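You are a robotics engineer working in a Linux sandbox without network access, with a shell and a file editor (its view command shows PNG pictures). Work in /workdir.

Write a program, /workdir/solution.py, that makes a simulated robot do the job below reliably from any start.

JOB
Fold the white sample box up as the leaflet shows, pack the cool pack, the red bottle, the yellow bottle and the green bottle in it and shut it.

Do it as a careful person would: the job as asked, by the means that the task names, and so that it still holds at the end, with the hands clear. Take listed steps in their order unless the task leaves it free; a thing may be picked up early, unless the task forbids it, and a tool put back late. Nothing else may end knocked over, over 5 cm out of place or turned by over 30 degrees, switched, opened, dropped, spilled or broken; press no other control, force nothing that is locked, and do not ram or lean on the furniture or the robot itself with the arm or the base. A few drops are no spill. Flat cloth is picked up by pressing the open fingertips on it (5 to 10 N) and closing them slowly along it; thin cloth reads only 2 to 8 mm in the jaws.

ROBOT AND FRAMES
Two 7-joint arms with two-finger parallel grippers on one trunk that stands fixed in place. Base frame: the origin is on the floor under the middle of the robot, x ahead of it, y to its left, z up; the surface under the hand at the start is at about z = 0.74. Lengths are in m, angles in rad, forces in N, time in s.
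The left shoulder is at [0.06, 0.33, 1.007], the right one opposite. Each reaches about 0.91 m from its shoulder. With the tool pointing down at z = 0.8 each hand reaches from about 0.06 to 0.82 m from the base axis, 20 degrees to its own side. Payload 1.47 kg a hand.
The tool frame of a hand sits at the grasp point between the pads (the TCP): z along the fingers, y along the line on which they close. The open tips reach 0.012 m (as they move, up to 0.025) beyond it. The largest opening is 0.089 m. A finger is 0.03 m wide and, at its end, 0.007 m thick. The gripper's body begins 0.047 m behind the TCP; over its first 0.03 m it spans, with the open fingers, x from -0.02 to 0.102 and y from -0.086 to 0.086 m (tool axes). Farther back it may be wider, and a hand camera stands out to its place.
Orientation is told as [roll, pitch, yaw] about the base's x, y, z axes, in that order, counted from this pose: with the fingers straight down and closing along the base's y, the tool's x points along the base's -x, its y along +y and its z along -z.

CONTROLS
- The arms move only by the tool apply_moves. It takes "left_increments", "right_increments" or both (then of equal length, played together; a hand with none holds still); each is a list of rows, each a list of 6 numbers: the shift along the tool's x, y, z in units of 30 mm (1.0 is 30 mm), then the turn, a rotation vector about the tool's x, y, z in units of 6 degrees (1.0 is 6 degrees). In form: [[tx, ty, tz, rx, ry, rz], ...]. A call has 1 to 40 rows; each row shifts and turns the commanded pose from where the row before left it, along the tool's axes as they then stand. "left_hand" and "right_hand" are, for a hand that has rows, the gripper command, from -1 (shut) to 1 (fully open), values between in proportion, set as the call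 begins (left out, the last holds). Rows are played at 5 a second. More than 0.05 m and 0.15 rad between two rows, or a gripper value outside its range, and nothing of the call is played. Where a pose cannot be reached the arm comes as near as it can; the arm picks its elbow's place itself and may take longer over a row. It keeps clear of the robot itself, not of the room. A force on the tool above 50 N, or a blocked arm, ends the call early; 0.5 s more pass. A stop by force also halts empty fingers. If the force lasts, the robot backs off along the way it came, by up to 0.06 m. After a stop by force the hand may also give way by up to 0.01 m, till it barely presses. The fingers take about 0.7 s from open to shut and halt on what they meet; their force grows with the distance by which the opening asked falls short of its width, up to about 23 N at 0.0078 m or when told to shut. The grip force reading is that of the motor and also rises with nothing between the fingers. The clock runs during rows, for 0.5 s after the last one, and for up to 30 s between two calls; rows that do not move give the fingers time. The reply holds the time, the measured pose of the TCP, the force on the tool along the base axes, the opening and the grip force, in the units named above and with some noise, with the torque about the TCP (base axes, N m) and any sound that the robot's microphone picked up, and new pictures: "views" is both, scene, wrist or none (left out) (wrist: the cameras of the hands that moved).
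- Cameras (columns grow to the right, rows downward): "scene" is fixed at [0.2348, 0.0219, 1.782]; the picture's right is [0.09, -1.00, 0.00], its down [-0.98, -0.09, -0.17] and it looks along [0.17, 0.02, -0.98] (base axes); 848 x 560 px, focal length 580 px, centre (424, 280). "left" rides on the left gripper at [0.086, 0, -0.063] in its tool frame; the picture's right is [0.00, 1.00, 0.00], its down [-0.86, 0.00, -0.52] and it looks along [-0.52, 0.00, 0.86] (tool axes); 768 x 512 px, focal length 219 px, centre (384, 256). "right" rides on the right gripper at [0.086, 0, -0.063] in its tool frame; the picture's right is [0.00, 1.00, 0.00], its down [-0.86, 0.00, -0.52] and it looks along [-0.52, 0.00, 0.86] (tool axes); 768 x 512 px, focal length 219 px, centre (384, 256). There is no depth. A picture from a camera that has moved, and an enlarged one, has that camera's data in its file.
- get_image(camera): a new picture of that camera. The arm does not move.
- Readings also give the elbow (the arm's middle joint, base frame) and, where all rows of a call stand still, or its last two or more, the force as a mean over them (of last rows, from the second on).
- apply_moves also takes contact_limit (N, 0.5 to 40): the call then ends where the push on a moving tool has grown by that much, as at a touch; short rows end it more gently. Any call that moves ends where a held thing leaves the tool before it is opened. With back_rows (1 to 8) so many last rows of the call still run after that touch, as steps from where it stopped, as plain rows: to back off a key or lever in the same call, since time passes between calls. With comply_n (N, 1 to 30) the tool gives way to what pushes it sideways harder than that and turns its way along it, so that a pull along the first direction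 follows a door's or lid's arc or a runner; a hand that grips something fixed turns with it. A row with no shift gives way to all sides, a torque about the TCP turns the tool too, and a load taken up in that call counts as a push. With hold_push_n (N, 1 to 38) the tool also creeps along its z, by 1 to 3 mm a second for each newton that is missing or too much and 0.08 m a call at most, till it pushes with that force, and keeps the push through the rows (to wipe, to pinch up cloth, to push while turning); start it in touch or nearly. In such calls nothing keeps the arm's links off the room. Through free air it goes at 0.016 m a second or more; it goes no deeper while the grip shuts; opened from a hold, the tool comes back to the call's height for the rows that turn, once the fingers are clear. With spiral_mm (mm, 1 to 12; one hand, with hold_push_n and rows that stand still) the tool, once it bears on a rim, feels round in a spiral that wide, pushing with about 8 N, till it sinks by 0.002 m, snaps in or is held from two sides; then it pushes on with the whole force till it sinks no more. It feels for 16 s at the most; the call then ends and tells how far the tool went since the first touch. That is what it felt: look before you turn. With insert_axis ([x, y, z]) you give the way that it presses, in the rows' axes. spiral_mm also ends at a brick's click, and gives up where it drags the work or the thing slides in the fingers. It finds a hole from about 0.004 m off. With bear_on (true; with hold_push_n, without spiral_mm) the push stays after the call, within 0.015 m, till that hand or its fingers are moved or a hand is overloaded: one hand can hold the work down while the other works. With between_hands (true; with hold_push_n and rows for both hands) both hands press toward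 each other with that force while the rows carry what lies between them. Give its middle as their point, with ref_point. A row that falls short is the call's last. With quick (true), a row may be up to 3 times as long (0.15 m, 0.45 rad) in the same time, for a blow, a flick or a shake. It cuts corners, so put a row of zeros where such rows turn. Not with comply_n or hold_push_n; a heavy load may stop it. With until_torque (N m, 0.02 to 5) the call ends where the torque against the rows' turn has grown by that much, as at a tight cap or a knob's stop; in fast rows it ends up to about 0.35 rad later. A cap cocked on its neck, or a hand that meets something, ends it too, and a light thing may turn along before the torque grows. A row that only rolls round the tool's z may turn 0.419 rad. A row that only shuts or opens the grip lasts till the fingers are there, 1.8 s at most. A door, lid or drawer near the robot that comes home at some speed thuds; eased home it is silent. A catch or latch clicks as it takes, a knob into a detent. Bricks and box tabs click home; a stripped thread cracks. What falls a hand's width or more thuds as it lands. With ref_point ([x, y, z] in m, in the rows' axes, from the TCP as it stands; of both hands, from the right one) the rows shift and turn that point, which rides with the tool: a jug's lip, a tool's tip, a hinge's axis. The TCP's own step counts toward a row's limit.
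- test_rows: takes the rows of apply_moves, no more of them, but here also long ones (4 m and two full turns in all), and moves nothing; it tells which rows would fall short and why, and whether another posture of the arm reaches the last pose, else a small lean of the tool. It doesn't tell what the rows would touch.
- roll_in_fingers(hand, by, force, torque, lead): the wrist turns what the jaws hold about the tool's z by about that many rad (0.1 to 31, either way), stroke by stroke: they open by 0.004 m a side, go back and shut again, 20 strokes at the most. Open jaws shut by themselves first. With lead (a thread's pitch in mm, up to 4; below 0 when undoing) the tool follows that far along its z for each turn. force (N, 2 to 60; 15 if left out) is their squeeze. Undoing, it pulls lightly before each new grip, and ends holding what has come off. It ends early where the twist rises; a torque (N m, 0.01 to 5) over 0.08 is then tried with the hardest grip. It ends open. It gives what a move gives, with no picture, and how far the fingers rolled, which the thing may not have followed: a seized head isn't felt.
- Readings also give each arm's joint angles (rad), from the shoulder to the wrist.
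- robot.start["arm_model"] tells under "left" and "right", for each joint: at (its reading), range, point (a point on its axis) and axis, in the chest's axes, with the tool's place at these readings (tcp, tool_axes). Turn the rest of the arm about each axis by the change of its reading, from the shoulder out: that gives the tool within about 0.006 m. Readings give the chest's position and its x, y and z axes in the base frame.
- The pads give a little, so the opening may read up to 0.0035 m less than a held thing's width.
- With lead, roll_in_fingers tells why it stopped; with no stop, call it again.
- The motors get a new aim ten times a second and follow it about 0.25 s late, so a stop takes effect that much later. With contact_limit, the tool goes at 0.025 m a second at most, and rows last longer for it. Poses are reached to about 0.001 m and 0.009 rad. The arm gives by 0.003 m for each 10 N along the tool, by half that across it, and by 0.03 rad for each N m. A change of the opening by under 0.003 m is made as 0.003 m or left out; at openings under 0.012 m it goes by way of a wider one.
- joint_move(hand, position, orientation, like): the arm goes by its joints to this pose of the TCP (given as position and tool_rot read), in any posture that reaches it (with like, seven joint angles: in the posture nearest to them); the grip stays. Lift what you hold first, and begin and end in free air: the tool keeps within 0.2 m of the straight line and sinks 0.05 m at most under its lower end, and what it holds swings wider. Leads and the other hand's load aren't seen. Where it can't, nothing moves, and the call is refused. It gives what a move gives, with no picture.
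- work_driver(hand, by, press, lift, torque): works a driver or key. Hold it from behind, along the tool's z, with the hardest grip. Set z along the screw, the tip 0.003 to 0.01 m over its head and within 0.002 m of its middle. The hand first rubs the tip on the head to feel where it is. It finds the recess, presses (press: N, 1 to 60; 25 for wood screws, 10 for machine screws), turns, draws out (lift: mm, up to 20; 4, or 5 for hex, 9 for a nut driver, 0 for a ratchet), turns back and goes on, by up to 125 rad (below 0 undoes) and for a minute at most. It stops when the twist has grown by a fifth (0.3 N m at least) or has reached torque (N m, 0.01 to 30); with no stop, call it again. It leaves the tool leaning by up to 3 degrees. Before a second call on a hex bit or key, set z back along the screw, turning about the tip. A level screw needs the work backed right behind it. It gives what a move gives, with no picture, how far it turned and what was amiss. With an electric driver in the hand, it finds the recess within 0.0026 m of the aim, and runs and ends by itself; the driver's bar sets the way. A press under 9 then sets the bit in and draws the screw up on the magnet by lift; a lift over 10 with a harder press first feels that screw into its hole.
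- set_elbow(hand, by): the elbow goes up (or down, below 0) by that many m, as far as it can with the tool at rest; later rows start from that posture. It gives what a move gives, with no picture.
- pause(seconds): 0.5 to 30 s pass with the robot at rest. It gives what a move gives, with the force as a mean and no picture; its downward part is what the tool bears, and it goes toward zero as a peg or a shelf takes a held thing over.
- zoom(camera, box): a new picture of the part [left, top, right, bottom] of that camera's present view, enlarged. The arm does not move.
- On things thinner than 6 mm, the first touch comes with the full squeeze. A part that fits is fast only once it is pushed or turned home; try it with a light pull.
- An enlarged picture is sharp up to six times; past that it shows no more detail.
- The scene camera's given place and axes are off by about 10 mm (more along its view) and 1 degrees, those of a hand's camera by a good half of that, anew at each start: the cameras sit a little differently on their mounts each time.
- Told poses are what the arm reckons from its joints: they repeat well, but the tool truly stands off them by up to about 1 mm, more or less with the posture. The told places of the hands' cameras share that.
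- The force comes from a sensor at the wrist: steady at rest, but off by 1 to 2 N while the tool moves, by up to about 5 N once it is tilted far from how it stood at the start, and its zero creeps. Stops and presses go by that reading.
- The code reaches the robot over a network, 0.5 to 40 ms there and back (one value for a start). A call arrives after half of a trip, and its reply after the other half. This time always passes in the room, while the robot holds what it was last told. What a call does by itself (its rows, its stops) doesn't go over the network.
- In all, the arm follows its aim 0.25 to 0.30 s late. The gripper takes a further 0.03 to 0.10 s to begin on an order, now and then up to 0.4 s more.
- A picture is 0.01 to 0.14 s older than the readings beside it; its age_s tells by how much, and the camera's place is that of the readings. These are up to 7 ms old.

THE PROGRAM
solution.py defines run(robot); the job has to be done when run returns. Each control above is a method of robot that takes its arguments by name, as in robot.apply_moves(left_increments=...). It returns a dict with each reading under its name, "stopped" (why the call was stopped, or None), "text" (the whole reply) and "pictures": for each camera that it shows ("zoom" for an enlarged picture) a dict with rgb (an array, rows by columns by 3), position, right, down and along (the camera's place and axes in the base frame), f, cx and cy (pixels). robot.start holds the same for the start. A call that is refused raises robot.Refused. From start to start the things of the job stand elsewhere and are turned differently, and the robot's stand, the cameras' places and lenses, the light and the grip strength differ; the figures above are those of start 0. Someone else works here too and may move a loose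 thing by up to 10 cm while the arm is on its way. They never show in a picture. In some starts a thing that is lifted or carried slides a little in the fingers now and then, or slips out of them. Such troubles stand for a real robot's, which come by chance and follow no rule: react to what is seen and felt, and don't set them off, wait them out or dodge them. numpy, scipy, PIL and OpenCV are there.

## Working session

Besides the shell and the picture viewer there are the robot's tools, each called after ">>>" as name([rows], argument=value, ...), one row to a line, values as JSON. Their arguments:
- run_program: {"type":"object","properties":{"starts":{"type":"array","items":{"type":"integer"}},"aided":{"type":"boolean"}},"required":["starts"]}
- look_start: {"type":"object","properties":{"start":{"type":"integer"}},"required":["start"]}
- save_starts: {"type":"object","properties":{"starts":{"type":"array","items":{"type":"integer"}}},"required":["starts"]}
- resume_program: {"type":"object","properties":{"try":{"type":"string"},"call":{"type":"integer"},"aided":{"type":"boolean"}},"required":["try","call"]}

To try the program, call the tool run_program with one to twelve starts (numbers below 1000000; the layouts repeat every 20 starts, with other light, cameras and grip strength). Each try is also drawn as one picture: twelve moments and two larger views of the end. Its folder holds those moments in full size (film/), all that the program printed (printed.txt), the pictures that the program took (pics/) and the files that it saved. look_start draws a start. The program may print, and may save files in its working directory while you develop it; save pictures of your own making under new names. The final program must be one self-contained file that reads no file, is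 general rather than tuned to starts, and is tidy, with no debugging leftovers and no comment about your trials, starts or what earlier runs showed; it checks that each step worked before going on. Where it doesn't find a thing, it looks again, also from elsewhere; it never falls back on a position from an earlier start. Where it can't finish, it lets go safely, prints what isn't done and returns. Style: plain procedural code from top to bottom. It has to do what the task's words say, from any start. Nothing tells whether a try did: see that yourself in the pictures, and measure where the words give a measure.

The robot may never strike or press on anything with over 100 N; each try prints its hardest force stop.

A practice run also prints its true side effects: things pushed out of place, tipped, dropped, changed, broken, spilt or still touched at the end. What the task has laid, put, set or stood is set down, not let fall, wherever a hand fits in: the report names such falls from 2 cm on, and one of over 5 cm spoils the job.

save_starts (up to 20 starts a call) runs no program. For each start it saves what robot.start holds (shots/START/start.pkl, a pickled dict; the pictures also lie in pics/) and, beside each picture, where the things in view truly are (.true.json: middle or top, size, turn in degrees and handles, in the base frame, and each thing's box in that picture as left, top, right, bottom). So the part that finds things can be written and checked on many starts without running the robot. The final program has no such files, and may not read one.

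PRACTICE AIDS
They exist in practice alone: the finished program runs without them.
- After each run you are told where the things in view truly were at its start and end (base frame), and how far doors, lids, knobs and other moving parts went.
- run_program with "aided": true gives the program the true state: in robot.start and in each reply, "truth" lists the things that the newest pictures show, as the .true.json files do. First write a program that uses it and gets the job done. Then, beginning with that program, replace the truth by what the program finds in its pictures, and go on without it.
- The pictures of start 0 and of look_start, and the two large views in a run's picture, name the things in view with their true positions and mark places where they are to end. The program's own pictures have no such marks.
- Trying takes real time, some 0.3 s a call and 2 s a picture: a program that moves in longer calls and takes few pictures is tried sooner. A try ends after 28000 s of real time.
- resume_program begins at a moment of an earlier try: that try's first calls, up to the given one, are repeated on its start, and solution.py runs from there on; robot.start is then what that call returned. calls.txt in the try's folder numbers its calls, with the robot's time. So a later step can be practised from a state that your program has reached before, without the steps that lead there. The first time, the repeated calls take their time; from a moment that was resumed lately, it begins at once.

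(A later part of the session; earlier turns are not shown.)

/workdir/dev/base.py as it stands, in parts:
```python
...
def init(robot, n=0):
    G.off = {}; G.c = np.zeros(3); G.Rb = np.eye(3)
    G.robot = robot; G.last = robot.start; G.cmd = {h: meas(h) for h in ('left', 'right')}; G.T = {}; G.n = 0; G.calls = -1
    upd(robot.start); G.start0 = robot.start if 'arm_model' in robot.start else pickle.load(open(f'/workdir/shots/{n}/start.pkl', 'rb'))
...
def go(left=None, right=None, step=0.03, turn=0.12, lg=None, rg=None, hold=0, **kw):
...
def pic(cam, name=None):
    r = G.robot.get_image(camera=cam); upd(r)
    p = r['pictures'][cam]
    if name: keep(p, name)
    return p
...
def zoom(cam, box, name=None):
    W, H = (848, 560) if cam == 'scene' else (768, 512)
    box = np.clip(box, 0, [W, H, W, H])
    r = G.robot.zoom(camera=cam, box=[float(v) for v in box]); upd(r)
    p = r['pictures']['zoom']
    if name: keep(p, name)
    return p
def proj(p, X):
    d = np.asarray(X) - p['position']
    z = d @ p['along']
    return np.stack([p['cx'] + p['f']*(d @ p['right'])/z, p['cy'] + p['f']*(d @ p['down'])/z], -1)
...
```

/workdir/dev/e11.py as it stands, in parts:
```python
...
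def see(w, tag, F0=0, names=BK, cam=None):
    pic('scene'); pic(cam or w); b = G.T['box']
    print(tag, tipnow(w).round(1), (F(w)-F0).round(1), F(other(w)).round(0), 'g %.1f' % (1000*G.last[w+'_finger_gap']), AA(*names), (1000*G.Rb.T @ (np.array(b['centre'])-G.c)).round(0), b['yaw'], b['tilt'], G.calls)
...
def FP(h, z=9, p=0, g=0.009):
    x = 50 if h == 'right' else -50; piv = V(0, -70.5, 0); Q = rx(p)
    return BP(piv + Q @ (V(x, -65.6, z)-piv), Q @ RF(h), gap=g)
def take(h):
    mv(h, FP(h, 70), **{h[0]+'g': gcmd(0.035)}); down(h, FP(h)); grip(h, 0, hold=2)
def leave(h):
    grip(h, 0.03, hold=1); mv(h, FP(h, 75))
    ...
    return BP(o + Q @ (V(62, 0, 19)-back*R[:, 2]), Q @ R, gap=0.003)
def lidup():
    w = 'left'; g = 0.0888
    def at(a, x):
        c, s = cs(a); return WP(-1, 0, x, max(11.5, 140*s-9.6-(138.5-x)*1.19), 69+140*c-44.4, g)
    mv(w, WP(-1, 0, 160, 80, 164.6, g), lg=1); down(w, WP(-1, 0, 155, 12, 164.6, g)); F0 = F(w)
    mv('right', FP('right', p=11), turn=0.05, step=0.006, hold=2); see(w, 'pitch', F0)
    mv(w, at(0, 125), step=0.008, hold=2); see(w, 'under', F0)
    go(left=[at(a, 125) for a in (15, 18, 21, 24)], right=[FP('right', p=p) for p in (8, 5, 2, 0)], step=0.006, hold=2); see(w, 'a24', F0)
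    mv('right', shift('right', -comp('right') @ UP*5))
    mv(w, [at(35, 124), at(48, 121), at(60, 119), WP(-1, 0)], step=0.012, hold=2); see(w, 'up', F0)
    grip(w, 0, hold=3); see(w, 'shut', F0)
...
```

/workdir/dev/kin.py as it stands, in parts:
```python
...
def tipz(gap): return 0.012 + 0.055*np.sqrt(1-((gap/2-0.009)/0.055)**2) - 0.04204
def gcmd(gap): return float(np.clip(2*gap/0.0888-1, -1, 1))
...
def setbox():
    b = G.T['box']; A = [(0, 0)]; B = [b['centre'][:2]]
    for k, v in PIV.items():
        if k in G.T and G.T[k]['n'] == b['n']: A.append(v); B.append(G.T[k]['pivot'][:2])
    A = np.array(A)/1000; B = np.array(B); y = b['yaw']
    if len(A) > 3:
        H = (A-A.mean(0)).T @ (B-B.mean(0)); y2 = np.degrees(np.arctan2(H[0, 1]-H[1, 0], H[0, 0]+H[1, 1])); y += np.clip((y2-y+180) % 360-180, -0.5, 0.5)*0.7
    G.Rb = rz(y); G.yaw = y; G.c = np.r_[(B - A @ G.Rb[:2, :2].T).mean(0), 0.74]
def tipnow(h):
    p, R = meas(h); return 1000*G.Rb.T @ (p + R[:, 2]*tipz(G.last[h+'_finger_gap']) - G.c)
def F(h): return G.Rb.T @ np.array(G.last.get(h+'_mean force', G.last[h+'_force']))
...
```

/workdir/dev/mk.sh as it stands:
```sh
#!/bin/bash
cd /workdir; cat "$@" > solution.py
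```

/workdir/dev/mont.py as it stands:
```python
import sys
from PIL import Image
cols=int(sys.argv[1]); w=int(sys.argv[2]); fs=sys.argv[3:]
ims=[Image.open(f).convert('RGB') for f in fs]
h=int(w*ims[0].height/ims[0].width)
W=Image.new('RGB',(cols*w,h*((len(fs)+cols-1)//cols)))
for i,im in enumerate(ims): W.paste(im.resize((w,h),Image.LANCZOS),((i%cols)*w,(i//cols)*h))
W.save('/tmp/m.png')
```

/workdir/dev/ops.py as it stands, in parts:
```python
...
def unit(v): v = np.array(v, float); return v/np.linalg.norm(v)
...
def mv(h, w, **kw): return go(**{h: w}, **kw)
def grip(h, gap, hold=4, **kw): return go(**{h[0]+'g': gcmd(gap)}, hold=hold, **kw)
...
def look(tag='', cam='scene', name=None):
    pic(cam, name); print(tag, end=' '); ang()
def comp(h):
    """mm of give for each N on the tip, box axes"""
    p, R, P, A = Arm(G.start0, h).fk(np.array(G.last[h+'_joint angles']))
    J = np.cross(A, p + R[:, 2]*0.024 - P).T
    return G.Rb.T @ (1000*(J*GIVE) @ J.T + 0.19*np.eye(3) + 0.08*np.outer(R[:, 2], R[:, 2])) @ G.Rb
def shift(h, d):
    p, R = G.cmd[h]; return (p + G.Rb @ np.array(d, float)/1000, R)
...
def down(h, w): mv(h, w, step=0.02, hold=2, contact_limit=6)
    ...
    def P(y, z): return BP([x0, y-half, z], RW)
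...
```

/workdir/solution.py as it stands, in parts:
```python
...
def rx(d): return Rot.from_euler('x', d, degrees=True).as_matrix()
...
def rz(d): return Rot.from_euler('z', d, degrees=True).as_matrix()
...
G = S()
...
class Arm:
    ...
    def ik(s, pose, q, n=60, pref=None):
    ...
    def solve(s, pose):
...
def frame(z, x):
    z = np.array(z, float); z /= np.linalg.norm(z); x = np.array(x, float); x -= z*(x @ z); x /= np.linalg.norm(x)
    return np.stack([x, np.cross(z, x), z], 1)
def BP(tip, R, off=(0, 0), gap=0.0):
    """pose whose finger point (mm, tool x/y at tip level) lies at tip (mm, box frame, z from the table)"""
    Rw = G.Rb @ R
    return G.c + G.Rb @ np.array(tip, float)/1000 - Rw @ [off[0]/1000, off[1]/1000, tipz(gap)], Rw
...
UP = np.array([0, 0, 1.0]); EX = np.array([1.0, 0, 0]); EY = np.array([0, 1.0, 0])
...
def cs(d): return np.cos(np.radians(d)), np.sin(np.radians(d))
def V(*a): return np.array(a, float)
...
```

```bash
cd /workdir; cat > /tmp/t.py <<'E'
import sys; sys.path.insert(0,'/workdir')
from solution import *
G.start0=pickle.load(open('/workdir/shots/6/start.pkl','rb')); G.c=V(0.43,0.22,0.74); G.Rb=rz(-92)
def WP(s, th, tilt=40, x=110.5, z=105, y=69.0, gap=0.003, back=0, cam=1):
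    R = frame([-s*cs(tilt)[1], 0, -cs(tilt)[0]], -s*EX*cam); o = V(92*s, 69, 0); Q = rz(-s*th)
    return BP(o + Q @ (V(s*x, y, z)-o-back*R[:, 2]), Q @ R, gap=gap)
def LP(th, ob=35, back=0, cam=1):
    R = frame([-cs(ob)[0], 0, -cs(ob)[1]], UP*cam); o = V(0, 69, 172.8); Q = rx(th)
    return BP(o + Q @ (V(62, 0, 19)-back*R[:, 2]), Q @ R, gap=0.003)
def chain(h, poses, q3=0, tag=''):
    A=Arm(G.start0,h); q=A.solve(poses[0])
    if q is None: print(tag,'none'); return
    if q3: q,e=A.ik(poses[0],q,pref=np.r_[q[:2],q3,q[3:]])
    Q=[q]; E=[0]
    for p in poses[1:]:
        q,e=A.ik(p,q); Q.append(q); E.append(e)
    Q=np.array(Q); print(tag, Q[0].round(2), Q[-1].round(2), 'marg %.2f'%min((Q-A.lo).min(),(A.hi-Q).min()), 'minJ6 %.2f minJ4 %.2f'%(Q[:,5].min(),Q[:,3].min()), 'step %.2f'%abs(np.diff(Q,axis=0)).max(), 'err %.3f'%max(E))
for cy in (0.22,0.16):
  G.c[1]=cy
  for tilt in (10,20,30):
    chain('right',[WP(1,a,tilt,z=125) for a in np.arange(0,106,7)],tag=f'wing {tilt}')
  for ob in (10,25,45):
    for q3 in (-0.8,0,0.8):
        chain('right',[LP(a,ob,cam=-1) for a in np.arange(0,106,7)],q3,tag=f'flap {ob} {q3}')
  for tilt in (25,40):
    chain('left',[WP(-1,a,tilt) for a in np.arange(0,106,7)],tag=f'lwing {tilt}')
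E
python3 /tmp/t.py
```

```text
wing 10 [ 0.73  0.47  0.02  1.68  0.15  0.88 -0.88] [ 1.2   0.56 -0.39  1.57  0.05  0.98  1.14] marg 1.38 minJ6 0.78 minJ4 1.57 step 0.14 err 0.000
wing 20 [ 0.67  0.4   0.05  1.83  0.37  0.7  -1.08] [ 1.41  0.56 -0.57  1.67 -0.05  0.87  1.26] marg 1.17 minJ6 0.48 minJ4 1.67 step 0.19 err 0.000
wing 30 [ 0.61  0.36  0.09  1.94  0.67  0.59 -1.37] [ 1.79  0.74 -0.99  1.74  0.14  0.78  1.21] marg 1.00 minJ6 0.19 minJ4 1.74 step 0.26 err 0.000
flap 10 -0.8 [ 1.13  0.51 -0.67  2.05  2.07  1.31  0.75] [ 1.34  0.66 -0.78  2.24  2.55  1.56 -1.24] marg 0.50 minJ6 1.26 minJ4 2.05 step 0.14 err 0.000
flap 10 0 [0.48 0.42 0.07 2.03 1.91 1.05 0.65] [ 0.61  0.49 -0.03  2.19  2.32  1.31 -1.49] marg 0.73 minJ6 1.02 minJ4 2.03 step 0.15 err 0.000
flap 10 0.8 [-0.05  0.53  0.69  2.01  1.77  0.82  0.58] [ 0.09  0.56  0.52  2.17  2.21  1.11 -1.63] marg 0.84 minJ6 0.81 minJ4 2.01 step 0.16 err 0.000
flap 25 -0.8 [ 1.21  0.42 -0.69  1.99  1.8   1.02  0.97] [ 1.5   0.64 -0.77  2.33  2.94  1.47 -1.33] marg 0.11 minJ6 0.80 minJ4 1.99 step 0.19 err 0.000
flap 25 0 [0.58 0.34 0.05 1.98 1.65 0.8  0.93] [ 0.78  0.47 -0.07  2.31  2.74  1.36 -1.64] marg 0.31 minJ6 0.63 minJ4 1.98 step 0.21 err 0.000
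flap 25 0.8 [0.02 0.43 0.69 1.98 1.5  0.59 0.93] [ 0.27  0.52  0.43  2.29  2.64  1.26 -1.81] marg 0.38 minJ6 0.47 minJ4 1.98 step 0.24 err 0.000
flap 45 -0.8 [ 1.28  0.4  -0.67  1.86  1.3   0.82  1.42] [ 2.45  2.01 -1.41  2.16  3.    0.49  0.14] marg 0.05 minJ6 0.23 minJ4 1.86 step 0.69 err 0.093
flap 45 0 [0.67 0.32 0.04 1.89 1.06 0.63 1.51] [ 2.45  2.01 -1.41  2.16  3.    0.49  0.14] marg 0.05 minJ6 0.07 minJ4 1.89 step 0.69 err 0.093
flap 45 0.8 [0.13 0.38 0.65 1.92 0.79 0.49 1.66] [ 0.28  1.27  0.78  2.03 -0.27 -1.61  0.66] marg 0.05 minJ6 -1.61 minJ4 1.92 step 0.31 err 0.002
lwing 25 [-0.22  0.13  0.02  2.21  0.52  0.98 -2.14] [-0.67 -0.29  0.85  2.75  0.22  0.18  0.22] marg 0.39 minJ6 0.16 minJ4 2.21 step 0.26 err 0.000
lwing 40 [-0.36  0.24  0.03  2.13  0.71  1.16 -2.35] [-1.21 -0.34  1.45  2.47  3.   -0.1  -2.45] marg 0.05 minJ6 -0.10 minJ4 2.13 step 0.47 err 0.000
wing 10 [ 0.65  0.34  0.02  1.86  0.17  0.83 -0.98] [ 1.1   0.39 -0.31  1.8  -0.05  0.88  1.14] marg 1.20 minJ6 0.72 minJ4 1.80 step 0.15 err 0.000
wing 20 [ 0.59  0.29  0.04  1.99  0.42  0.69 -1.2 ] [ 1.26  0.37 -0.42  1.9  -0.24  0.78  1.33] marg 1.00 minJ6 0.43 minJ4 1.90 step 0.21 err 0.000
wing 30 [ 0.56  0.26  0.04  2.07  0.74  0.62 -1.51] [ 1.74  0.49 -0.9   1.98 -0.18  0.67  1.36] marg 0.83 minJ6 0.13 minJ4 1.98 step 0.35 err 0.000
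flap 10 -0.8 [ 1.03  0.43 -0.68  2.16  1.96  1.37  0.7 ] [ 1.17  0.56 -0.74  2.34  2.38  1.63 -1.32] marg 0.67 minJ6 1.32 minJ4 2.16 step 0.14 err 0.000
flap 10 0 [0.37 0.35 0.05 2.14 1.83 1.15 0.63] [ 0.46  0.43 -0.01  2.31  2.2   1.38 -1.5 ] marg 0.84 minJ6 1.11 minJ4 2.14 step 0.15 err 0.000
flap 10 0.8 [-0.2   0.44  0.69  2.13  1.7   0.93  0.59] [-0.11  0.51  0.58  2.28  2.08  1.17 -1.62] marg 0.86 minJ6 0.92 minJ4 2.13 step 0.15 err 0.000
flap 25 -0.8 [ 1.13  0.32 -0.7   2.11  1.71  1.07  0.91] [ 1.3   0.51 -0.7   2.47  2.77  1.56 -1.41] marg 0.29 minJ6 0.83 minJ4 2.11 step 0.19 err 0.000
flap 25 0 [0.48 0.25 0.02 2.1  1.6  0.89 0.89] [ 0.59  0.4  -0.02  2.44  2.6   1.43 -1.65] marg 0.45 minJ6 0.73 minJ4 2.10 step 0.20 err 0.000
flap 25 0.8 [-0.13  0.32  0.7   2.1   1.49  0.72  0.9 ] [ 0.02  0.47  0.53  2.42  2.49  1.29 -1.81] marg 0.51 minJ6 0.61 minJ4 2.10 step 0.21 err 0.000
flap 45 -0.8 [ 1.23  0.28 -0.69  2.    1.24  0.83  1.34] [ 0.14  0.53  0.61  2.5   3.    1.53 -2.03] marg 0.05 minJ6 0.25 minJ4 2.00 step 0.78 err 0.065
flap 45 0 [0.58 0.22 0.02 2.02 1.08 0.69 1.41] [-0.02  0.6   0.74  2.5   2.95  1.51 -2.11] marg 0.05 minJ6 0.17 minJ4 2.02 step 0.55 err 0.058
flap 45 0.8 [-0.03  0.27  0.69  2.04  0.9   0.57  1.51] [-0.08  0.64  0.8   2.49  2.92  1.5  -2.16] marg 0.05 minJ6 0.07 minJ4 2.04 step 0.60 err 0.056
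lwing 25 [-0.07  0.1   0.01  2.26  0.56  0.91 -2.04] [-0.67 -0.29  0.99  2.71  0.06  0.22  0.51] marg 0.41 minJ6 0.15 minJ4 2.26 step 0.28 err 0.000
lwing 40 [-0.21  0.2   0.02  2.2   0.78  1.09 -2.29] [-1.24 -0.44  1.65  2.39  3.   -0.18 -2.25] marg 0.05 minJ6 -0.18 minJ4 2.20 step 0.55 err 0.000
```

```bash
cd /workdir; python3 - <<'E'
s=open('/tmp/t.py').read()
s=s[:s.index('for cy in')]
s=s.replace("def LP(th, ob=35, back=0, cam=1):","def LP(th, ob=35, back=0, cam=1, s=1):").replace("frame([-cs(ob)[0], 0,","frame([-s*cs(ob)[0], 0,").replace("V(62, 0, 19)","V(62*s, 0, 22)")
s+='''
for cx,cy in ((0.43,0.22),(0.43,0.16),(0.45,0.26),(0.40,0.22)):
  G.c[:2]=cx,cy; print(cx,cy)
  for tilt in (5,15):
    chain('right',[WP(1,a,tilt,z=130) for a in np.arange(0,106,7)],tag=f'wing {tilt}')
    chain('left',[WP(-1,a,tilt,z=130) for a in np.arange(0,106,7)],tag=f'lwing {tilt}')
  for ob in (25,40):
    for cam in (1,-1):
        chain('left',[LP(a,ob,cam=cam,s=-1) for a in np.arange(0,106,7)],0,tag=f'flap {ob} {cam}')
'''
open('/tmp/t.py','w').write(s)
E
python3 /tmp/t.py
```

```text
0.43 0.22
wing 5 [ 0.76  0.51  0.    1.58  0.07  0.99 -0.81] [ 1.12  0.57 -0.34  1.51  0.12  1.05  1.08] marg 1.49 minJ6 0.94 minJ4 1.51 step 0.13 err 0.000
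lwing 5 [-0.04  0.01  0.    2.25  0.11  0.89 -1.71] [-0.08 -0.11  0.15  2.41 -0.01  0.76  0.3 ] marg 0.74 minJ6 0.75 minJ4 2.25 step 0.14 err 0.000
wing 15 [ 0.7   0.42  0.03  1.76  0.25  0.8  -0.97] [ 1.28  0.54 -0.45  1.62 -0.02  0.93  1.21] marg 1.28 minJ6 0.64 minJ4 1.62 step 0.16 err 0.000
lwing 15 [-0.12  0.03  0.    2.23  0.32  0.94 -1.92] [-0.32 -0.23  0.41  2.58  0.02  0.53  0.31] marg 0.57 minJ6 0.51 minJ4 2.23 step 0.18 err 0.000
flap 25 1 [-0.42  0.27  0.01  2.04  0.96  1.57 -2.41] [-2.21  2.01  1.17  2.48 -0.71  0.85 -3.  ] marg 0.05 minJ6 0.61 minJ4 2.04 step 0.83 err 0.072
flap 25 -1 [-0.41  0.27  0.    2.04  0.96  1.57  0.73] [-0.6   0.44  0.    2.38  1.41  1.74 -1.49] marg 0.71 minJ6 1.45 minJ4 2.04 step 0.16 err 0.000
flap 40 1 [-0.31  0.13 -0.01  2.09  0.82  1.39 -2.28] [ 0.71 -1.97 -2.24  2.67 -0.89  0.57 -3.  ] marg 0.05 minJ6 0.22 minJ4 2.09 step 0.77 err 0.079
flap 40 -1 [-0.31  0.13 -0.01  2.09  0.82  1.4   0.87] [-0.44  0.38 -0.16  2.59  1.67  1.78 -1.59] marg 0.47 minJ6 1.15 minJ4 2.09 step 0.18 err 0.000
0.43 0.16
wing 5 [ 0.68  0.37  0.01  1.78  0.08  0.93 -0.89] [ 1.03  0.41 -0.28  1.74  0.04  0.96  1.06] marg 1.31 minJ6 0.87 minJ4 1.74 step 0.13 err 0.000
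lwing 5 [ 0.1   0.01  0.    2.25  0.11  0.88 -1.58] [ 0.07 -0.09  0.14  2.38 -0.04  0.77  0.46] marg 0.76 minJ6 0.76 minJ4 2.25 step 0.14 err 0.000
wing 15 [ 0.62  0.3   0.03  1.92  0.28  0.77 -1.08] [ 1.15  0.37 -0.34  1.85 -0.16  0.84  1.24] marg 1.10 minJ6 0.59 minJ4 1.85 step 0.18 err 0.000
lwing 15 [ 0.02  0.02  0.    2.25  0.34  0.9  -1.8 ] [-0.18 -0.2   0.43  2.54 -0.07  0.55  0.53] marg 0.59 minJ6 0.51 minJ4 2.25 step 0.18 err 0.000
flap 25 1 [-0.27  0.21 -0.01  2.13  1.05  1.48 -2.39] [-2.12  2.01  1.08  2.57 -0.81  0.67 -3.  ] marg 0.05 minJ6 0.50 minJ4 2.13 step 2.01 err 0.239
flap 25 -1 [-0.28  0.21  0.    2.13  1.05  1.48  0.76] [-0.42  0.39 -0.02  2.48  1.55  1.7  -1.53] marg 0.61 minJ6 1.35 minJ4 2.13 step 0.16 err 0.000
flap 40 1 [-0.16  0.08 -0.02  2.16  0.89  1.3  -2.22] [ 1.32  1.36 -1.03  2.93  3.    2.46 -3.  ] marg 0.05 minJ6 0.97 minJ4 2.16 step 1.02 err 0.309
flap 40 -1 [-0.16  0.08 -0.01  2.16  0.89  1.3   0.92] [-0.24  0.34 -0.17  2.68  1.84  1.76 -1.64] marg 0.39 minJ6 1.02 minJ4 2.16 step 0.20 err 0.000
0.45 0.26
wing 5 [ 0.78  0.66  0.    1.33  0.06  1.08 -0.78] [ 1.11  0.75 -0.37  1.22  0.18  1.17  1.08] marg 1.28 minJ6 1.03 minJ4 1.22 step 0.13 err 0.000
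lwing 5 [-0.13  0.08  0.01  2.16  0.11  0.91 -1.79] [-0.09 -0.05  0.07  2.35 -0.02  0.76  0.21] marg 0.81 minJ6 0.76 minJ4 2.16 step 0.14 err 0.000
wing 15 [ 0.73  0.56  0.03  1.55  0.22  0.86 -0.91] [ 1.28  0.72 -0.5   1.36  0.09  1.03  1.16] marg 1.34 minJ6 0.72 minJ4 1.36 step 0.15 err 0.000
lwing 15 [-0.2   0.12  0.    2.12  0.31  0.99 -1.99] [-0.28 -0.16  0.27  2.52 -0.03  0.52  0.24] marg 0.63 minJ6 0.51 minJ4 2.12 step 0.19 err 0.000
flap 25 1 [-0.51  0.38  0.05  1.89  0.91  1.63 -2.4 ] [-2.13  2.01  1.28  2.35 -0.64  0.93 -3.  ] marg 0.05 minJ6 0.72 minJ4 1.89 step 0.63 err 0.061
flap 25 -1 [-0.49  0.38  0.02  1.89  0.91  1.63  0.74] [-0.72  0.51  0.07  2.25  1.35  1.74 -1.43] marg 0.84 minJ6 1.50 minJ4 1.89 step 0.15 err 0.000
flap 40 1 [-0.41  0.23  0.02  1.95  0.78  1.46 -2.29] [ 0.82  1.55 -1.11  2.67  3.    2.77 -3.  ] marg 0.05 minJ6 1.21 minJ4 1.95 step 1.30 err 0.302
flap 40 -1 [-0.39  0.23 -0.    1.95  0.78  1.46  0.85] [-0.58  0.44 -0.08  2.47  1.61  1.77 -1.53] marg 0.60 minJ6 1.21 minJ4 1.95 step 0.18 err 0.000
0.4 0.22
wing 5 [ 0.8   0.43  0.    1.69  0.07  0.95 -0.77] [ 1.16  0.5  -0.32  1.61  0.08  1.02  1.14] marg 1.41 minJ6 0.91 minJ4 1.61 step 0.13 err 0.000
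lwing 5 [-0.03 -0.09 -0.01  2.36  0.11  0.88 -1.72] [-0.18 -0.22  0.25  2.51  0.04  0.76  0.27] marg 0.64 minJ6 0.75 minJ4 2.36 step 0.14 err 0.000
wing 15 [ 0.74  0.35  0.03  1.86  0.25  0.75 -0.94] [ 1.3   0.47 -0.4   1.7  -0.09  0.91  1.29] marg 1.19 minJ6 0.62 minJ4 1.70 step 0.17 err 0.000
lwing 15 [-0.11 -0.06 -0.01  2.34  0.32  0.93 -1.94] [-0.4  -0.36  0.52  2.67  0.18  0.54  0.2 ] marg 0.47 minJ6 0.53 minJ4 2.34 step 0.17 err 0.000
flap 25 1 [-0.42  0.19 -0.02  2.14  0.94  1.58 -2.45] [-2.35  2.01  1.1   2.56 -0.73  0.91 -3.  ] marg 0.05 minJ6 0.64 minJ4 2.14 step 1.26 err 0.146
flap 25 -1 [-0.43  0.19 -0.01  2.14  0.94  1.57  0.7 ] [-0.6   0.4  -0.04  2.46  1.36  1.76 -1.53] marg 0.63 minJ6 1.47 minJ4 2.14 step 0.16 err 0.000
flap 40 1 [-0.3   0.04 -0.03  2.19  0.81  1.4  -2.3 ] [ 0.52 -1.97 -2.35  2.74 -0.93  0.68 -3.  ] marg 0.05 minJ6 0.28 minJ4 2.19 step 0.78 err 0.070
flap 40 -1 [-0.31  0.04 -0.03  2.19  0.81  1.4   0.84] [-0.41  0.35 -0.25  2.66  1.61  1.82 -1.63] marg 0.39 minJ6 1.16 minJ4 2.19 step 0.19 err 0.000
```

```bash
cd /workdir; python3 - <<'E'
s=open('dev/e10.py').read()
s=s[:s.index('def lidup')]
s+='''
def WP(s, th, x=113, z=130, y=69.0, gap=0.003, back=0, tilt=15):
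    R = frame([-s*cs(tilt)[1], 0, -cs(tilt)[0]], -s*EX); o = V(92*s, 69, 0); Q = rz(-s*th)
    return BP(o + Q @ (V(s*x, y, z)-o-back*R[:, 2]), Q @ R, gap=gap)
def LP(th, back=0):
    R = frame([0.766, 0, -0.643], -UP); o = V(0, 69, 172.8); Q = rx(th)
    return BP(o + Q @ (V(-60, 0, 19)-back*R[:, 2]), Q @ R, gap=0.003)
def lidup():
    w = 'left'; g = 0.0888
    def at(a, x):
        c, s = cs(a); return WP(-1, 0, x, max(11.5, 140*s-9.6-(138.5-x)*1.19), 69+140*c-44.4, g, tilt=40)
    mv(w, WP(-1, 0, 160, 80, 164.6, g, tilt=40), lg=1); down(w, WP(-1, 0, 155, 12, 164.6, g, tilt=40)); F0 = F(w)
    mv('right', FP('right', p=11), turn=0.05, step=0.006, hold=2); see(w, 'pitch', F0)
    mv(w, at(0, 125), step=0.008, hold=2); see(w, 'under', F0)
    go(left=[at(a, 125) for a in (15, 18, 21, 24)], right=[FP('right', p=p) for p in (8, 5, 2, 0)], step=0.006, hold=2); see(w, 'a24', F0)
    mv('right', shift('right', -comp('right') @ UP*5))
    mv(w, [at(35, 124), at(48, 121), at(60, 119), WP(-1, 0)], step=0.012, turn=0.07, hold=2); see(w, 'up', F0)
    grip(w, 0, hold=3); see(w, 'shut', F0)
def twist(h, P, top, rest):
    F0 = F(h)
    mv(h, [P(a) for a in np.linspace(0, top, 12)[1:]], turn=0.1, hold=2); see(h, 'top', F0); print(G.last[h+'_moment'], G.last[h+'_joint angles'])
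    mv(h, [P(a) for a in np.linspace(top, rest, 5)[1:]], hold=2); see(h, 'rest', F0)
def run(robot):
    init(robot, 6); look(); setbox()
    G.c = V(0.43, 0.22, 0.74); G.Rb = rz(-92); print(tipnow('right'))
    G.c = G.c + G.Rb @ (tipnow('right')-V(50, -65.6, 0))*[0.001, 0.001, 0]
    lidup()
    w = 'right'; leave(w); see(w, 'left holds'); print('CALL', G.calls)
    mv(w, [BP([150, -30, 190], frame(-UP, EY)), WP(1, 0, back=70)], rg=gcmd(0.05)); down(w, WP(1, 0)); see(w, 'at wing'); grip(w, 0, hold=2); print('CALL', G.calls)
    twist(w, lambda a: WP(1, a), 105, 50)
    w = 'left'; twist(w, lambda a: WP(-1, a), 105, 50); print('CALL', G.calls)
    grip(w, 0.04, hold=1); mv(w, [WP(-1, 50, back=90), LP(0, 80)]); down(w, LP(0)); see(w, 'at flap'); grip(w, 0, hold=2)
    twist(w, LP, 108, 55); grip(w, 0.03, hold=1); mv(w, LP(55, 80)); see(w, 'flap')
    w = 'right'; grip(w, 0.06, hold=2); see(w, 'open')
    mv(w, WP(1, 50, back=80)); see(w, 'free')
'''
open('dev/e11.py','w').write(s)
E
dev/mk.sh dev/base.py dev/kin.py dev/ops.py dev/e11.py
```

```text
(no output)
```

>>> resume_program(try="runs/032_start6", call=170, aided=true)

```text
start 6: the program ran to its end; ended at 346 s after 62 calls; force stops 0; side effects: none; picture: runs/033_start6/film.png
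truly, at the start (base frame, m): white sample box middle [0.473, 0.152, 0.741], turned -4.0 degrees; cool pack middle [0.52, -0.296, 0.758], turned -68.0 degrees; white sample box inside top [0.473, 0.154, 0.743], turned -4.0 degrees; red bottle middle [0.421, -0.214, 0.763], turned -68.0 degrees; yellow bottle middle [0.477, -0.191, 0.763], turned -68.0 degrees; green bottle middle [0.532, -0.168, 0.763], turned -68.0 degrees; white sample board middle [0.497, -0.24, 0.744], turned -68.0 degrees; white sample box front wall middle [0.466, 0.061, 0.741], turned to -0.0 degrees (shut 90.0, open 0.0); white sample box left side middle [0.355, 0.16, 0.741], turned to 0.0 degrees (shut 90.0, open 0.0); white sample box wall top middle [0.465, 0.037, 0.741], turned to -0.0 degrees (shut 90.0, open 0.0); white sample box back wall middle [0.479, 0.243, 0.741], turned to -0.0 degrees (shut 90.0, open 0.0); white sample box left front ear middle [0.349, 0.067, 0.741], turned to -0.0 degrees (shut 90.0, open 0.0); white sample box inner wall middle [0.463, 0.012, 0.741], turned to 0.0 degrees (shut 90.0, open 0.0); white sample box left back ear middle [0.361, 0.25, 0.741], turned to 0.0 degrees (shut 90.0, open 0.0); white sample box right side middle [0.591, 0.144, 0.741], turned to 0.0 degrees (shut 90.0, open 0.0); white sample box right front ear middle [0.584, 0.051, 0.741], turned to -0.0 degrees (shut 90.0, open 0.0)
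truly, at the end (base frame, m): white sample box middle [0.343, 0.272, 0.741], turned -111.0 degrees; cool pack middle [0.52, -0.296, 0.758], turned -68.0 degrees; white sample box inside top [0.344, 0.271, 0.743], turned -111.0 degrees; red bottle middle [0.421, -0.214, 0.763], turned -68.0 degrees; yellow bottle middle [0.477, -0.191, 0.763], turned -68.0 degrees; green bottle middle [0.532, -0.168, 0.763], turned -68.0 degrees; white sample box right lid wing middle [0.441, 0.124, 0.821], turned to 50.2 degrees (shut 90.0, open 0.0); white sample box lid flap middle [0.528, 0.2, 0.868], turned to 54.9 degrees (shut 90.0, open 0.0); white sample box left lid wing middle [0.516, 0.314, 0.821], turned to 49.6 degrees (shut 90.0, open 0.0); white sample box left back ear middle [0.43, 0.316, 0.763], turned to 91.0 degrees (shut 90.0, open 0.0); white sample box lid middle [0.484, 0.217, 0.81], turned to 0.3 degrees (shut 90.0, open 0.0); white sample box left side middle [0.378, 0.362, 0.763], turned to 88.9 degrees (shut 90.0, open 0.0); white sample box back wall middle [0.423, 0.241, 0.755], turned to 39.4 degrees (shut 90.0, open 0.0); white sample box right back ear middle [0.377, 0.181, 0.763], turned to 90.8 degrees (shut 90.0, open 0.0); white sample box wall top middle [0.281, 0.296, 0.785], turned to 85.1 degrees (shut 90.0, open 0.0); white sample box inner wall middle [0.285, 0.294, 0.764], turned to 93.9 degrees (shut 90.0, open 0.0)
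truly, parts that move: white sample box front wall turns from 90 (shut) to 0 (open) degrees: -0 at the start, -0 to 90.5 on the way, 89.3 at the end; white sample box left side turns from 90 (shut) to 0 (open) degrees: 0 at the start, 0 to 88.9 on the way, 88.9 at the end; white sample box wall top turns from 90 (shut) to 0 (open) degrees: -0 at the start, -0 to 85.4 on the way, 85.1 at the end; white sample box back wall turns from 90 (shut) to 0 (open) degrees: -0 at the start, -0.8 to 82.1 on the way, 39.4 at the end; white sample box left front ear turns from 90 (shut) to 0 (open) degrees: -0 at the start, -0 to 90 on the way, 89.5 at the end; white sample box inner wall turns from 90 (shut) to 0 (open) degrees: 0 at the start, 0 to 100.9 on the way, 93.9 at the end; white sample box left back ear turns from 90 (shut) to 0 (open) degrees: 0 at the start, -22.3 to 172 on the way, 91 at the end; white sample box right side turns from 90 (shut) to 0 (open) degrees: 0 at the start, 0 to 88.9 on the way, 88.8 at the end
92.0 0 t 268 call 1
[ 49.9701 -65.5447   9.7007]
pitch [-155.8  165.1   11.5] [ 0. -0.  0.] [-0.  1. -0.] g 88.8 [None, -0.0, 0.5, None, None, 91.2, 91.1] [ 0. -0. 14.] -92.0 10 6
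under [-125.7  164.5   11.5] [0.2 0.2 0.4] [-0.  0.  0.] g 88.8 [-0.8, -0.0, 0.5, None, None, 91.2, 91.1] [ 0. -0. 14.] -92.0 10 9
a24 [-125.   153.3   30.2] [-0.7  0.5 -1.2] [ 1. -0.  1.] g 88.8 [12.9, 9.0, 3.4, None, None, 91.2, 91.1] [-0.  2.  4.] -92.0 1 12
up [-116.9   70.   141.5] [-0.2  0.9  0. ] [ 1. -1.  6.] g 88.8 [None, 10.1, 2.6, None, 0.1, None, 91.1] [ 0. -0.  3.] -92.0 1 16
shut [-113.8   70.   130. ] [-0.6  1.7  0.7] [ 1. -0.  6.] g 2.8 [None, 5.2, -0.5, None, 0.1, None, 91.1] [ 0. -1.  2.] -92.0 0 19
left holds [ 50.3 -65.   75.1] [-0.   0.5 -0.4] [-0.  0.  1.] g 30.4 [None, 6.7, -0.9, 0.0, 0.1, 91.2, None] [ 0. -4.  2.] -91.0 0 23
CALL 23
at wing [113.1  69.7 132.1] [-0.   0.6  0. ] [0. 0. 0.] g 50.4 [81.9, 7.8, -1.2, 0.0, 0.1, 91.2, 91.1] [ 0. -5.  2.] -91.0 0 27
CALL 28
top [ 85.6  49.4 130.4] [ 0.9 -0.6 -0.2] [-1.  1.  1.] g 3.2 [81.0, 8.5, -0.5, 104.9, 0.1, 91.2, 91.1] [-1. -7.  2.] -92.0 0 31
[0.03, 0.04, 0.05] [1.244, 0.539, -0.4, 1.606, -0.049, 0.942, 1.227]
rest [104.5  53.6 130.7] [ 1.9 -0.2 -0.1] [-2. -0.  1.] g 2.8 [80.9, 8.6, -0.6, 50.5, 0.1, 91.2, 91.1] [-1. -6.  2.] -92.0 0 34
top [-86.8  48.  130. ] [-0.8 -0.7  0.2] [ 3.  1. -0.] g 2.8 [80.9, 8.8, 104.1, 50.9, 0.1, 91.2, 91.1] [ 0. -6.  2.] -91.0 0 37
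[-0.07, 0.2, -0.03] [-0.738, -0.325, 0.848, 2.58, 0.293, 0.553, 0.105]
rest [-105.4   53.3  130.6] [-1.6 -0.5 -0.5] [4. 1. 0.] g 3.2 [80.8, 8.6, 49.7, 50.6, 0.1, 91.2, None] [ 0. -6.  2.] -92.0 0 40
CALL 40
at flap [-60.   68.9 192. ] [ 0.   0.  -0.2] [0. 1. 0.] g 40.0 [80.6, 8.7, 49.6, 50.3, 0.1, 91.2, None] [-1. -7.  2.] -92.0 0 45
top [-59.6  51.4 166.2] [-1.2  0.3  2.3] [ 1. -1. -0.] g 3.2 [81.3, 8.7, 49.6, 50.4, 107.9, 91.2, None] [ 0. -6.  2.] -92.0 0 49
[-0.03, 0.09, 0.28] [-0.819, 0.436, 0.22, 2.566, 1.611, 1.677, -1.665]
rest [-60.   53.8 183.7] [-1.  -0.3  0.6] [ 1.  0. -0.] g 2.8 [80.6, 8.7, 49.6, 50.6, 55.6, 91.2, None] [-1. -6.  2.] -92.0 1 52
flap [-120.4   11.1  212.3] [ 0.1 -0.5 -0.2] [ 0.  1. -0.] g 30.0 [80.7, 8.6, 49.6, 50.4, 55.1, None, 91.0] [-1. -7.  2.] -92.0 0 56
open [105.1  52.9 134.3] [ 0.2  0.7 -0.3] [ 0. -1.  0.] g 59.6 [39.4, 0.3, 49.6, 50.2, 54.9, 91.0, 90.8] [-49. -89.   1.] -111.0 0 59
free [117.8  36.7 211.2] [ 0.5  0.7 -0.9] [ 0. -0.  0.] g 59.6 [39.4, 0.3, 49.6, 50.2, 54.9, 91.0, 90.8] [-49. -89.   1.] -111.0 0 62
```

```bash
cd /workdir; python3 - <<'E'
s=open('dev/e11.py').read()
s=s[:s.index('def run')]
s+='''
def run(robot):
    init(robot, 6); look(); G.Rb = rz(-92); G.c = V(0.43, 0.22, 0.74) + G.Rb @ V(-0.001, -0.007, 0)
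    w = 'left'; mv(w, BP([-140, -60, 150], frame(-UP, V(-1, 0.3, 0)))); take(w); see(w, 'taken')
    w = 'right'; c = G.c.copy(); G.c = V(0.43, 0.22, 0.74)
    grip(w, 0.05, hold=2); see(w, 'open')
    mv(w, WP(1, 50, back=90), step=0.015); see(w, 'free'); G.c = c; print('CALL', G.calls)
    for k in ('cool pack', 'red bottle', 'yellow bottle', 'green bottle', 'box inside'): print(G.T.get(k))
    mv(w, BP([250, 0, 200], frame(-UP, EY)))
    Rw = frame(V(0.45, 0, -0.89), V(1, 0, 0))
    t = G.T['red bottle']; X = np.array(t['centre'])
    mv(w, (X+V(-0.03, 0, 0.12), frame(-UP, V(1, 0, 0))))
    p = pic(w); u = proj(p, X); zoom(w, [u[0]-120, u[1]-80, u[0]+120, u[1]+80])
    for k in ('cool pack', 'red bottle'):
        t = G.T[k]; X = np.array(t['centre']); print(t)
'''
open('dev/e12.py','w').write(s)
E
dev/mk.sh dev/base.py dev/kin.py dev/ops.py dev/e12.py; sed -n '222,228p' runs/033_start6/calls.txt
```

```text
222 340.4 s get_image
223 341.6 s apply_moves
224 342.8 s apply_moves
225 342.9 s get_image
226 342.9 s get_image
227 344.7 s apply_moves
228 344.7 s get_image
```

>>> resume_program(try="runs/033_start6", call=226, aided=true)

```text
start 6: the program ran to its end; ended at 360 s after 17 calls; force stops 0; side effects: lab box front is still touched; lab box inner is still touched; picture: runs/034_start6/film.png
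truly, at the start (base frame, m): white sample box middle [0.473, 0.152, 0.741], turned -4.0 degrees; cool pack middle [0.52, -0.296, 0.758], turned -68.0 degrees; white sample box inside top [0.473, 0.154, 0.743], turned -4.0 degrees; red bottle middle [0.421, -0.214, 0.763], turned -68.0 degrees; yellow bottle middle [0.477, -0.191, 0.763], turned -68.0 degrees; green bottle middle [0.532, -0.168, 0.763], turned -68.0 degrees; white sample board middle [0.497, -0.24, 0.744], turned -68.0 degrees; white sample box front wall middle [0.466, 0.061, 0.741], turned to -0.0 degrees (shut 90.0, open 0.0); white sample box left side middle [0.355, 0.16, 0.741], turned to 0.0 degrees (shut 90.0, open 0.0); white sample box wall top middle [0.465, 0.037, 0.741], turned to -0.0 degrees (shut 90.0, open 0.0); white sample box back wall middle [0.479, 0.243, 0.741], turned to -0.0 degrees (shut 90.0, open 0.0); white sample box left front ear middle [0.349, 0.067, 0.741], turned to -0.0 degrees (shut 90.0, open 0.0); white sample box inner wall middle [0.463, 0.012, 0.741], turned to 0.0 degrees (shut 90.0, open 0.0); white sample box left back ear middle [0.361, 0.25, 0.741], turned to 0.0 degrees (shut 90.0, open 0.0); white sample box right side middle [0.591, 0.144, 0.741], turned to 0.0 degrees (shut 90.0, open 0.0); white sample box right front ear middle [0.584, 0.051, 0.741], turned to -0.0 degrees (shut 90.0, open 0.0)
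truly, at the end (base frame, m): white sample box middle [0.423, 0.221, 0.742], turned -92.0 degrees; cool pack middle [0.52, -0.296, 0.758], turned -68.0 degrees; white sample box inside top [0.425, 0.221, 0.743], turned -92.0 degrees; red bottle middle [0.421, -0.214, 0.763], turned -68.0 degrees; yellow bottle middle [0.477, -0.191, 0.763], turned -68.0 degrees; green bottle middle [0.532, -0.168, 0.763], turned -68.0 degrees; white sample box left front ear middle [0.36, 0.293, 0.764], turned to 89.5 degrees (shut 90.0, open 0.0); white sample box wall top middle [0.357, 0.223, 0.785], turned to 85.7 degrees (shut 90.0, open 0.0); white sample box inner wall middle [0.36, 0.223, 0.764], turned to 94.9 degrees (shut 90.0, open 0.0); white sample box front wall middle [0.354, 0.223, 0.763], turned to 89.5 degrees (shut 90.0, open 0.0); white sample box left side middle [0.427, 0.318, 0.763], turned to 88.8 degrees (shut 90.0, open 0.0); white sample box left back ear middle [0.491, 0.291, 0.763], turned to 91.1 degrees (shut 90.0, open 0.0); white sample box right side middle [0.42, 0.124, 0.763], turned to 88.8 degrees (shut 90.0, open 0.0); white sample box back wall middle [0.509, 0.218, 0.755], turned to 37.2 degrees (shut 90.0, open 0.0); white sample board middle [0.497, -0.24, 0.744], turned -68.0 degrees; white sample box right back ear middle [0.486, 0.146, 0.763], turned to 91.0 degrees (shut 90.0, open 0.0)
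truly, parts that move: white sample box front wall turns from 90 (shut) to 0 (open) degrees: -0 at the start, -0 to 90.5 on the way, 89.5 at the end; white sample box left side turns from 90 (shut) to 0 (open) degrees: 0 at the start, 0 to 88.9 on the way, 88.8 at the end; white sample box wall top turns from 90 (shut) to 0 (open) degrees: -0 at the start, -0 to 85.8 on the way, 85.7 at the end; white sample box back wall turns from 90 (shut) to 0 (open) degrees: -0 at the start, -0.8 to 82.1 on the way, 37.2 at the end; white sample box left front ear turns from 90 (shut) to 0 (open) degrees: -0 at the start, -0 to 89.6 on the way, 89.5 at the end; white sample box inner wall turns from 90 (shut) to 0 (open) degrees: 0 at the start, 0 to 95.3 on the way, 94.9 at the end; white sample box left back ear turns from 90 (shut) to 0 (open) degrees: 0 at the start, 0 to 91.3 on the way, 91.1 at the end; white sample box right side turns from 90 (shut) to 0 (open) degrees: 0 at the start, 0 to 88.9 on the way, 88.8 at the end
     {'right lid wing': 50.4, 'lid flap': 55.1, 'lid': 8.6, 'left lid wing': 49.6, 'right back ear': 91.0, 'right side': 88.8, 'back wall': 80.7, 'right front ear': 89.5, 'wall top': 85.1, 'left side': 88.9} [423. 221. 742.] -92.0 0 t 343 call 1
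taken [-49.9 -65.6  10.1] [0.1 0.2 0.3] [ 0.  1. -0.] g 9.6 [None, 8.6, None, 50.2, 55.1, 91.1, 91.0] [ 0. -0.  2.] -92.0 0 7
open [104.8  53.5 132.9] [ 0.1  0.6 -0.3] [0. 0. 0.] g 50.0 [37.2, None, None, 50.8, None, 91.1, 91.0] [-1. -7.  2.] -92.0 0 10
free [120.4  35.  218.4] [0.6 0.2 0.2] [-0.  0.  0.] g 50.0 [37.2, None, None, 50.8, None, 91.1, 91.0] [-1. -7.  2.] -92.0 0 13
CALL 13
{'name': 'cool pack', 'centre': [0.52, -0.296, 0.758], 'size': [0.048, 0.1, 0.02], 'yaw': -68.0, 'tilt': 0, 'foot_top_z': [0.748, 0.768], 'n': 13}
{'name': 'red bottle', 'centre': [0.421, -0.214, 0.763], 'size': [0.083, 0.03, 0.03], 'yaw': -68.0, 'tilt': 0, 'foot_top_z': [0.748, 0.778], 'n': 13}
{'name': 'yellow bottle', 'centre': [0.477, -0.191, 0.763], 'size': [0.083, 0.03, 0.03], 'yaw': -68.0, 'tilt': 0, 'foot_top_z': [0.748, 0.778], 'n': 13}
{'name': 'green bottle', 'centre': [0.532, -0.168, 0.763], 'size': [0.083, 0.03, 0.03], 'yaw': -68.0, 'tilt': 0, 'foot_top_z': [0.748, 0.778], 'n': 13}
{'name': 'white sample box inside', 'top': [0.425, 0.221, 0.743], 'size': [0.166, 0.101], 'yaw': -92.0, 'n': 13}
{'name': 'cool pack', 'centre': [0.52, -0.296, 0.758], 'size': [0.048, 0.1, 0.02], 'yaw': -68.0, 'tilt': 0, 'foot_top_z': [0.748, 0.768], 'n': 17}
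{'name': 'red bottle', 'centre': [0.421, -0.214, 0.763], 'size': [0.083, 0.03, 0.03], 'yaw': -68.0, 'tilt': 0, 'foot_top_z': [0.748, 0.778], 'n': 17}
```

```bash
cd /workdir; R=runs/034_start6; ls $R/pics; python3 dev/mont.py 2 850 $(ls $R/pics/*.png | tail -4)
```

```text
271_left.json
271_left.png
272_scene.json
272_scene.png
277_scene.json
277_scene.png
278_left.json
278_left.png
280_scene.json
280_scene.png
281_right.json
281_right.png
283_scene.json
283_scene.png
284_right.json
284_right.png
287_right.json
287_right.png
288_zoom.json
288_zoom.png
```

View /tmp/m.png

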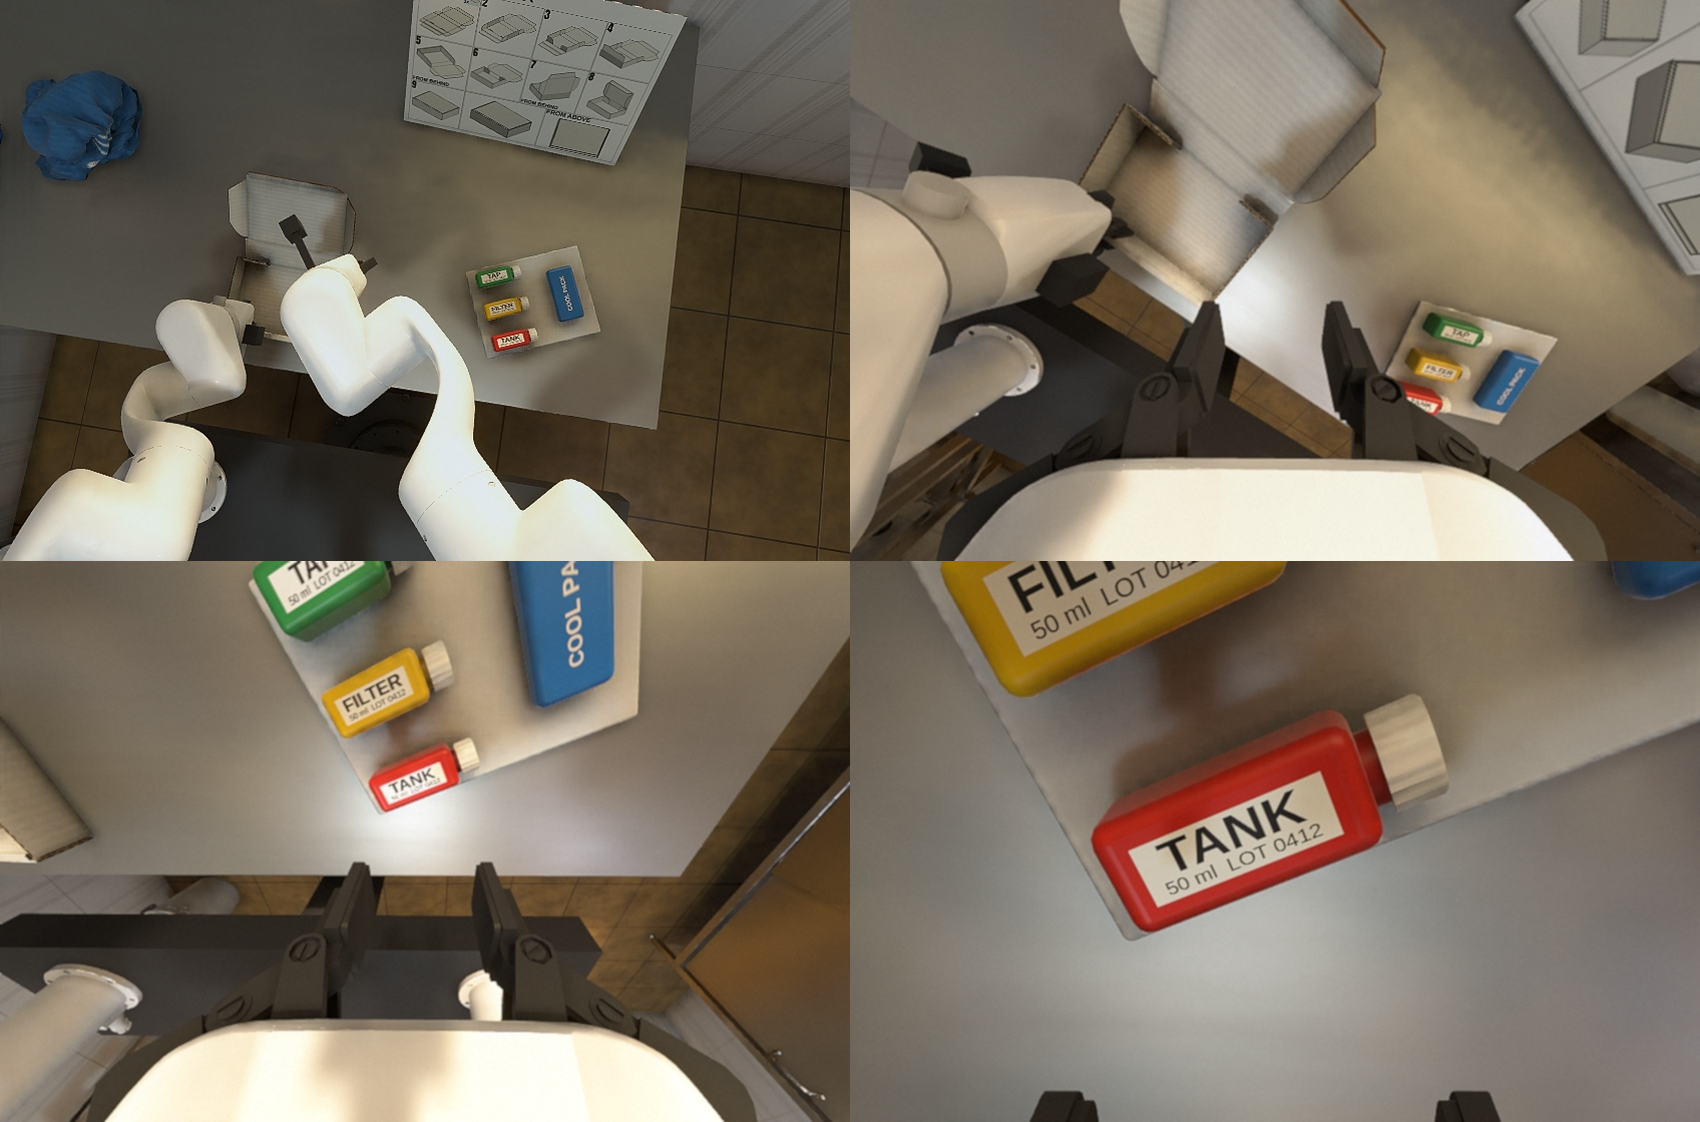

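```bash
cd /workdir; python3 - <<'E'
s=open('dev/e11.py').read()
s=s[:s.index('def run')]
s+='''
def pack(name, x, width, cam, g):
    w = 'right'; t = G.T[name]; X = np.array(t['centre']); d = rz(t['yaw']) @ EY
    az = unit((X-V(0.06, -0.33, 0))*[1, 1, 0]); d = d*np.sign(d @ az); R = frame(-UP, d)
    def P(z): return (V(X[0], X[1], 0.748+z+tipz(width)), R)
    mv(w, P(0.05), rg=gcmd(g), hold=2); pic(w); F0 = F(w); down(w, P(0.005)); pic(w)
    grip(w, 0, hold=2); mv(w, P(0.058), step=0.02, hold=4); print(name, 'gap', G.last['right_finger_gap'], 'F', (F(w)-F0).round(2), G.last['right_grasp_force'], G.last['right_joint angles'])
    RB = frame(-UP, cam)
    mv(w, BP([x, 2, 66], RB, gap=width), hold=2); pic(w); down(w, BP([x, 2, 8.3], RB, gap=width)); print('   down', F(w).round(2))
    grip(w, width+0.0058, hold=2); mv(w, BP([x, 2, 70], RB, gap=width), step=0.015); see(w, 'put'); t = G.T[name]; print('  ', (1000*G.Rb.T @ (t['centre']-G.c)).round(0), t['yaw'], t['tilt'])
def run(robot):
    init(robot, 6); look(); G.Rb = rz(-92); G.c = V(0.43, 0.22, 0.74) + G.Rb @ V(-0.001, -0.007, 0)
    leave('left'); mv('left', BP([-230, 0, 130], frame(-UP, V(-1, 1, 0))))
    pack('cool pack', -52, 0.048, EY, 0.065)
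    for k, x in (('red bottle', -7), ('yellow bottle', 28), ('green bottle', 63)): pack(k, x, 0.083, -EX, 0.0888)
'''
open('dev/e13.py','w').write(s)
E
dev/mk.sh dev/base.py dev/kin.py dev/ops.py dev/e13.py
```

```text
(no output)
```

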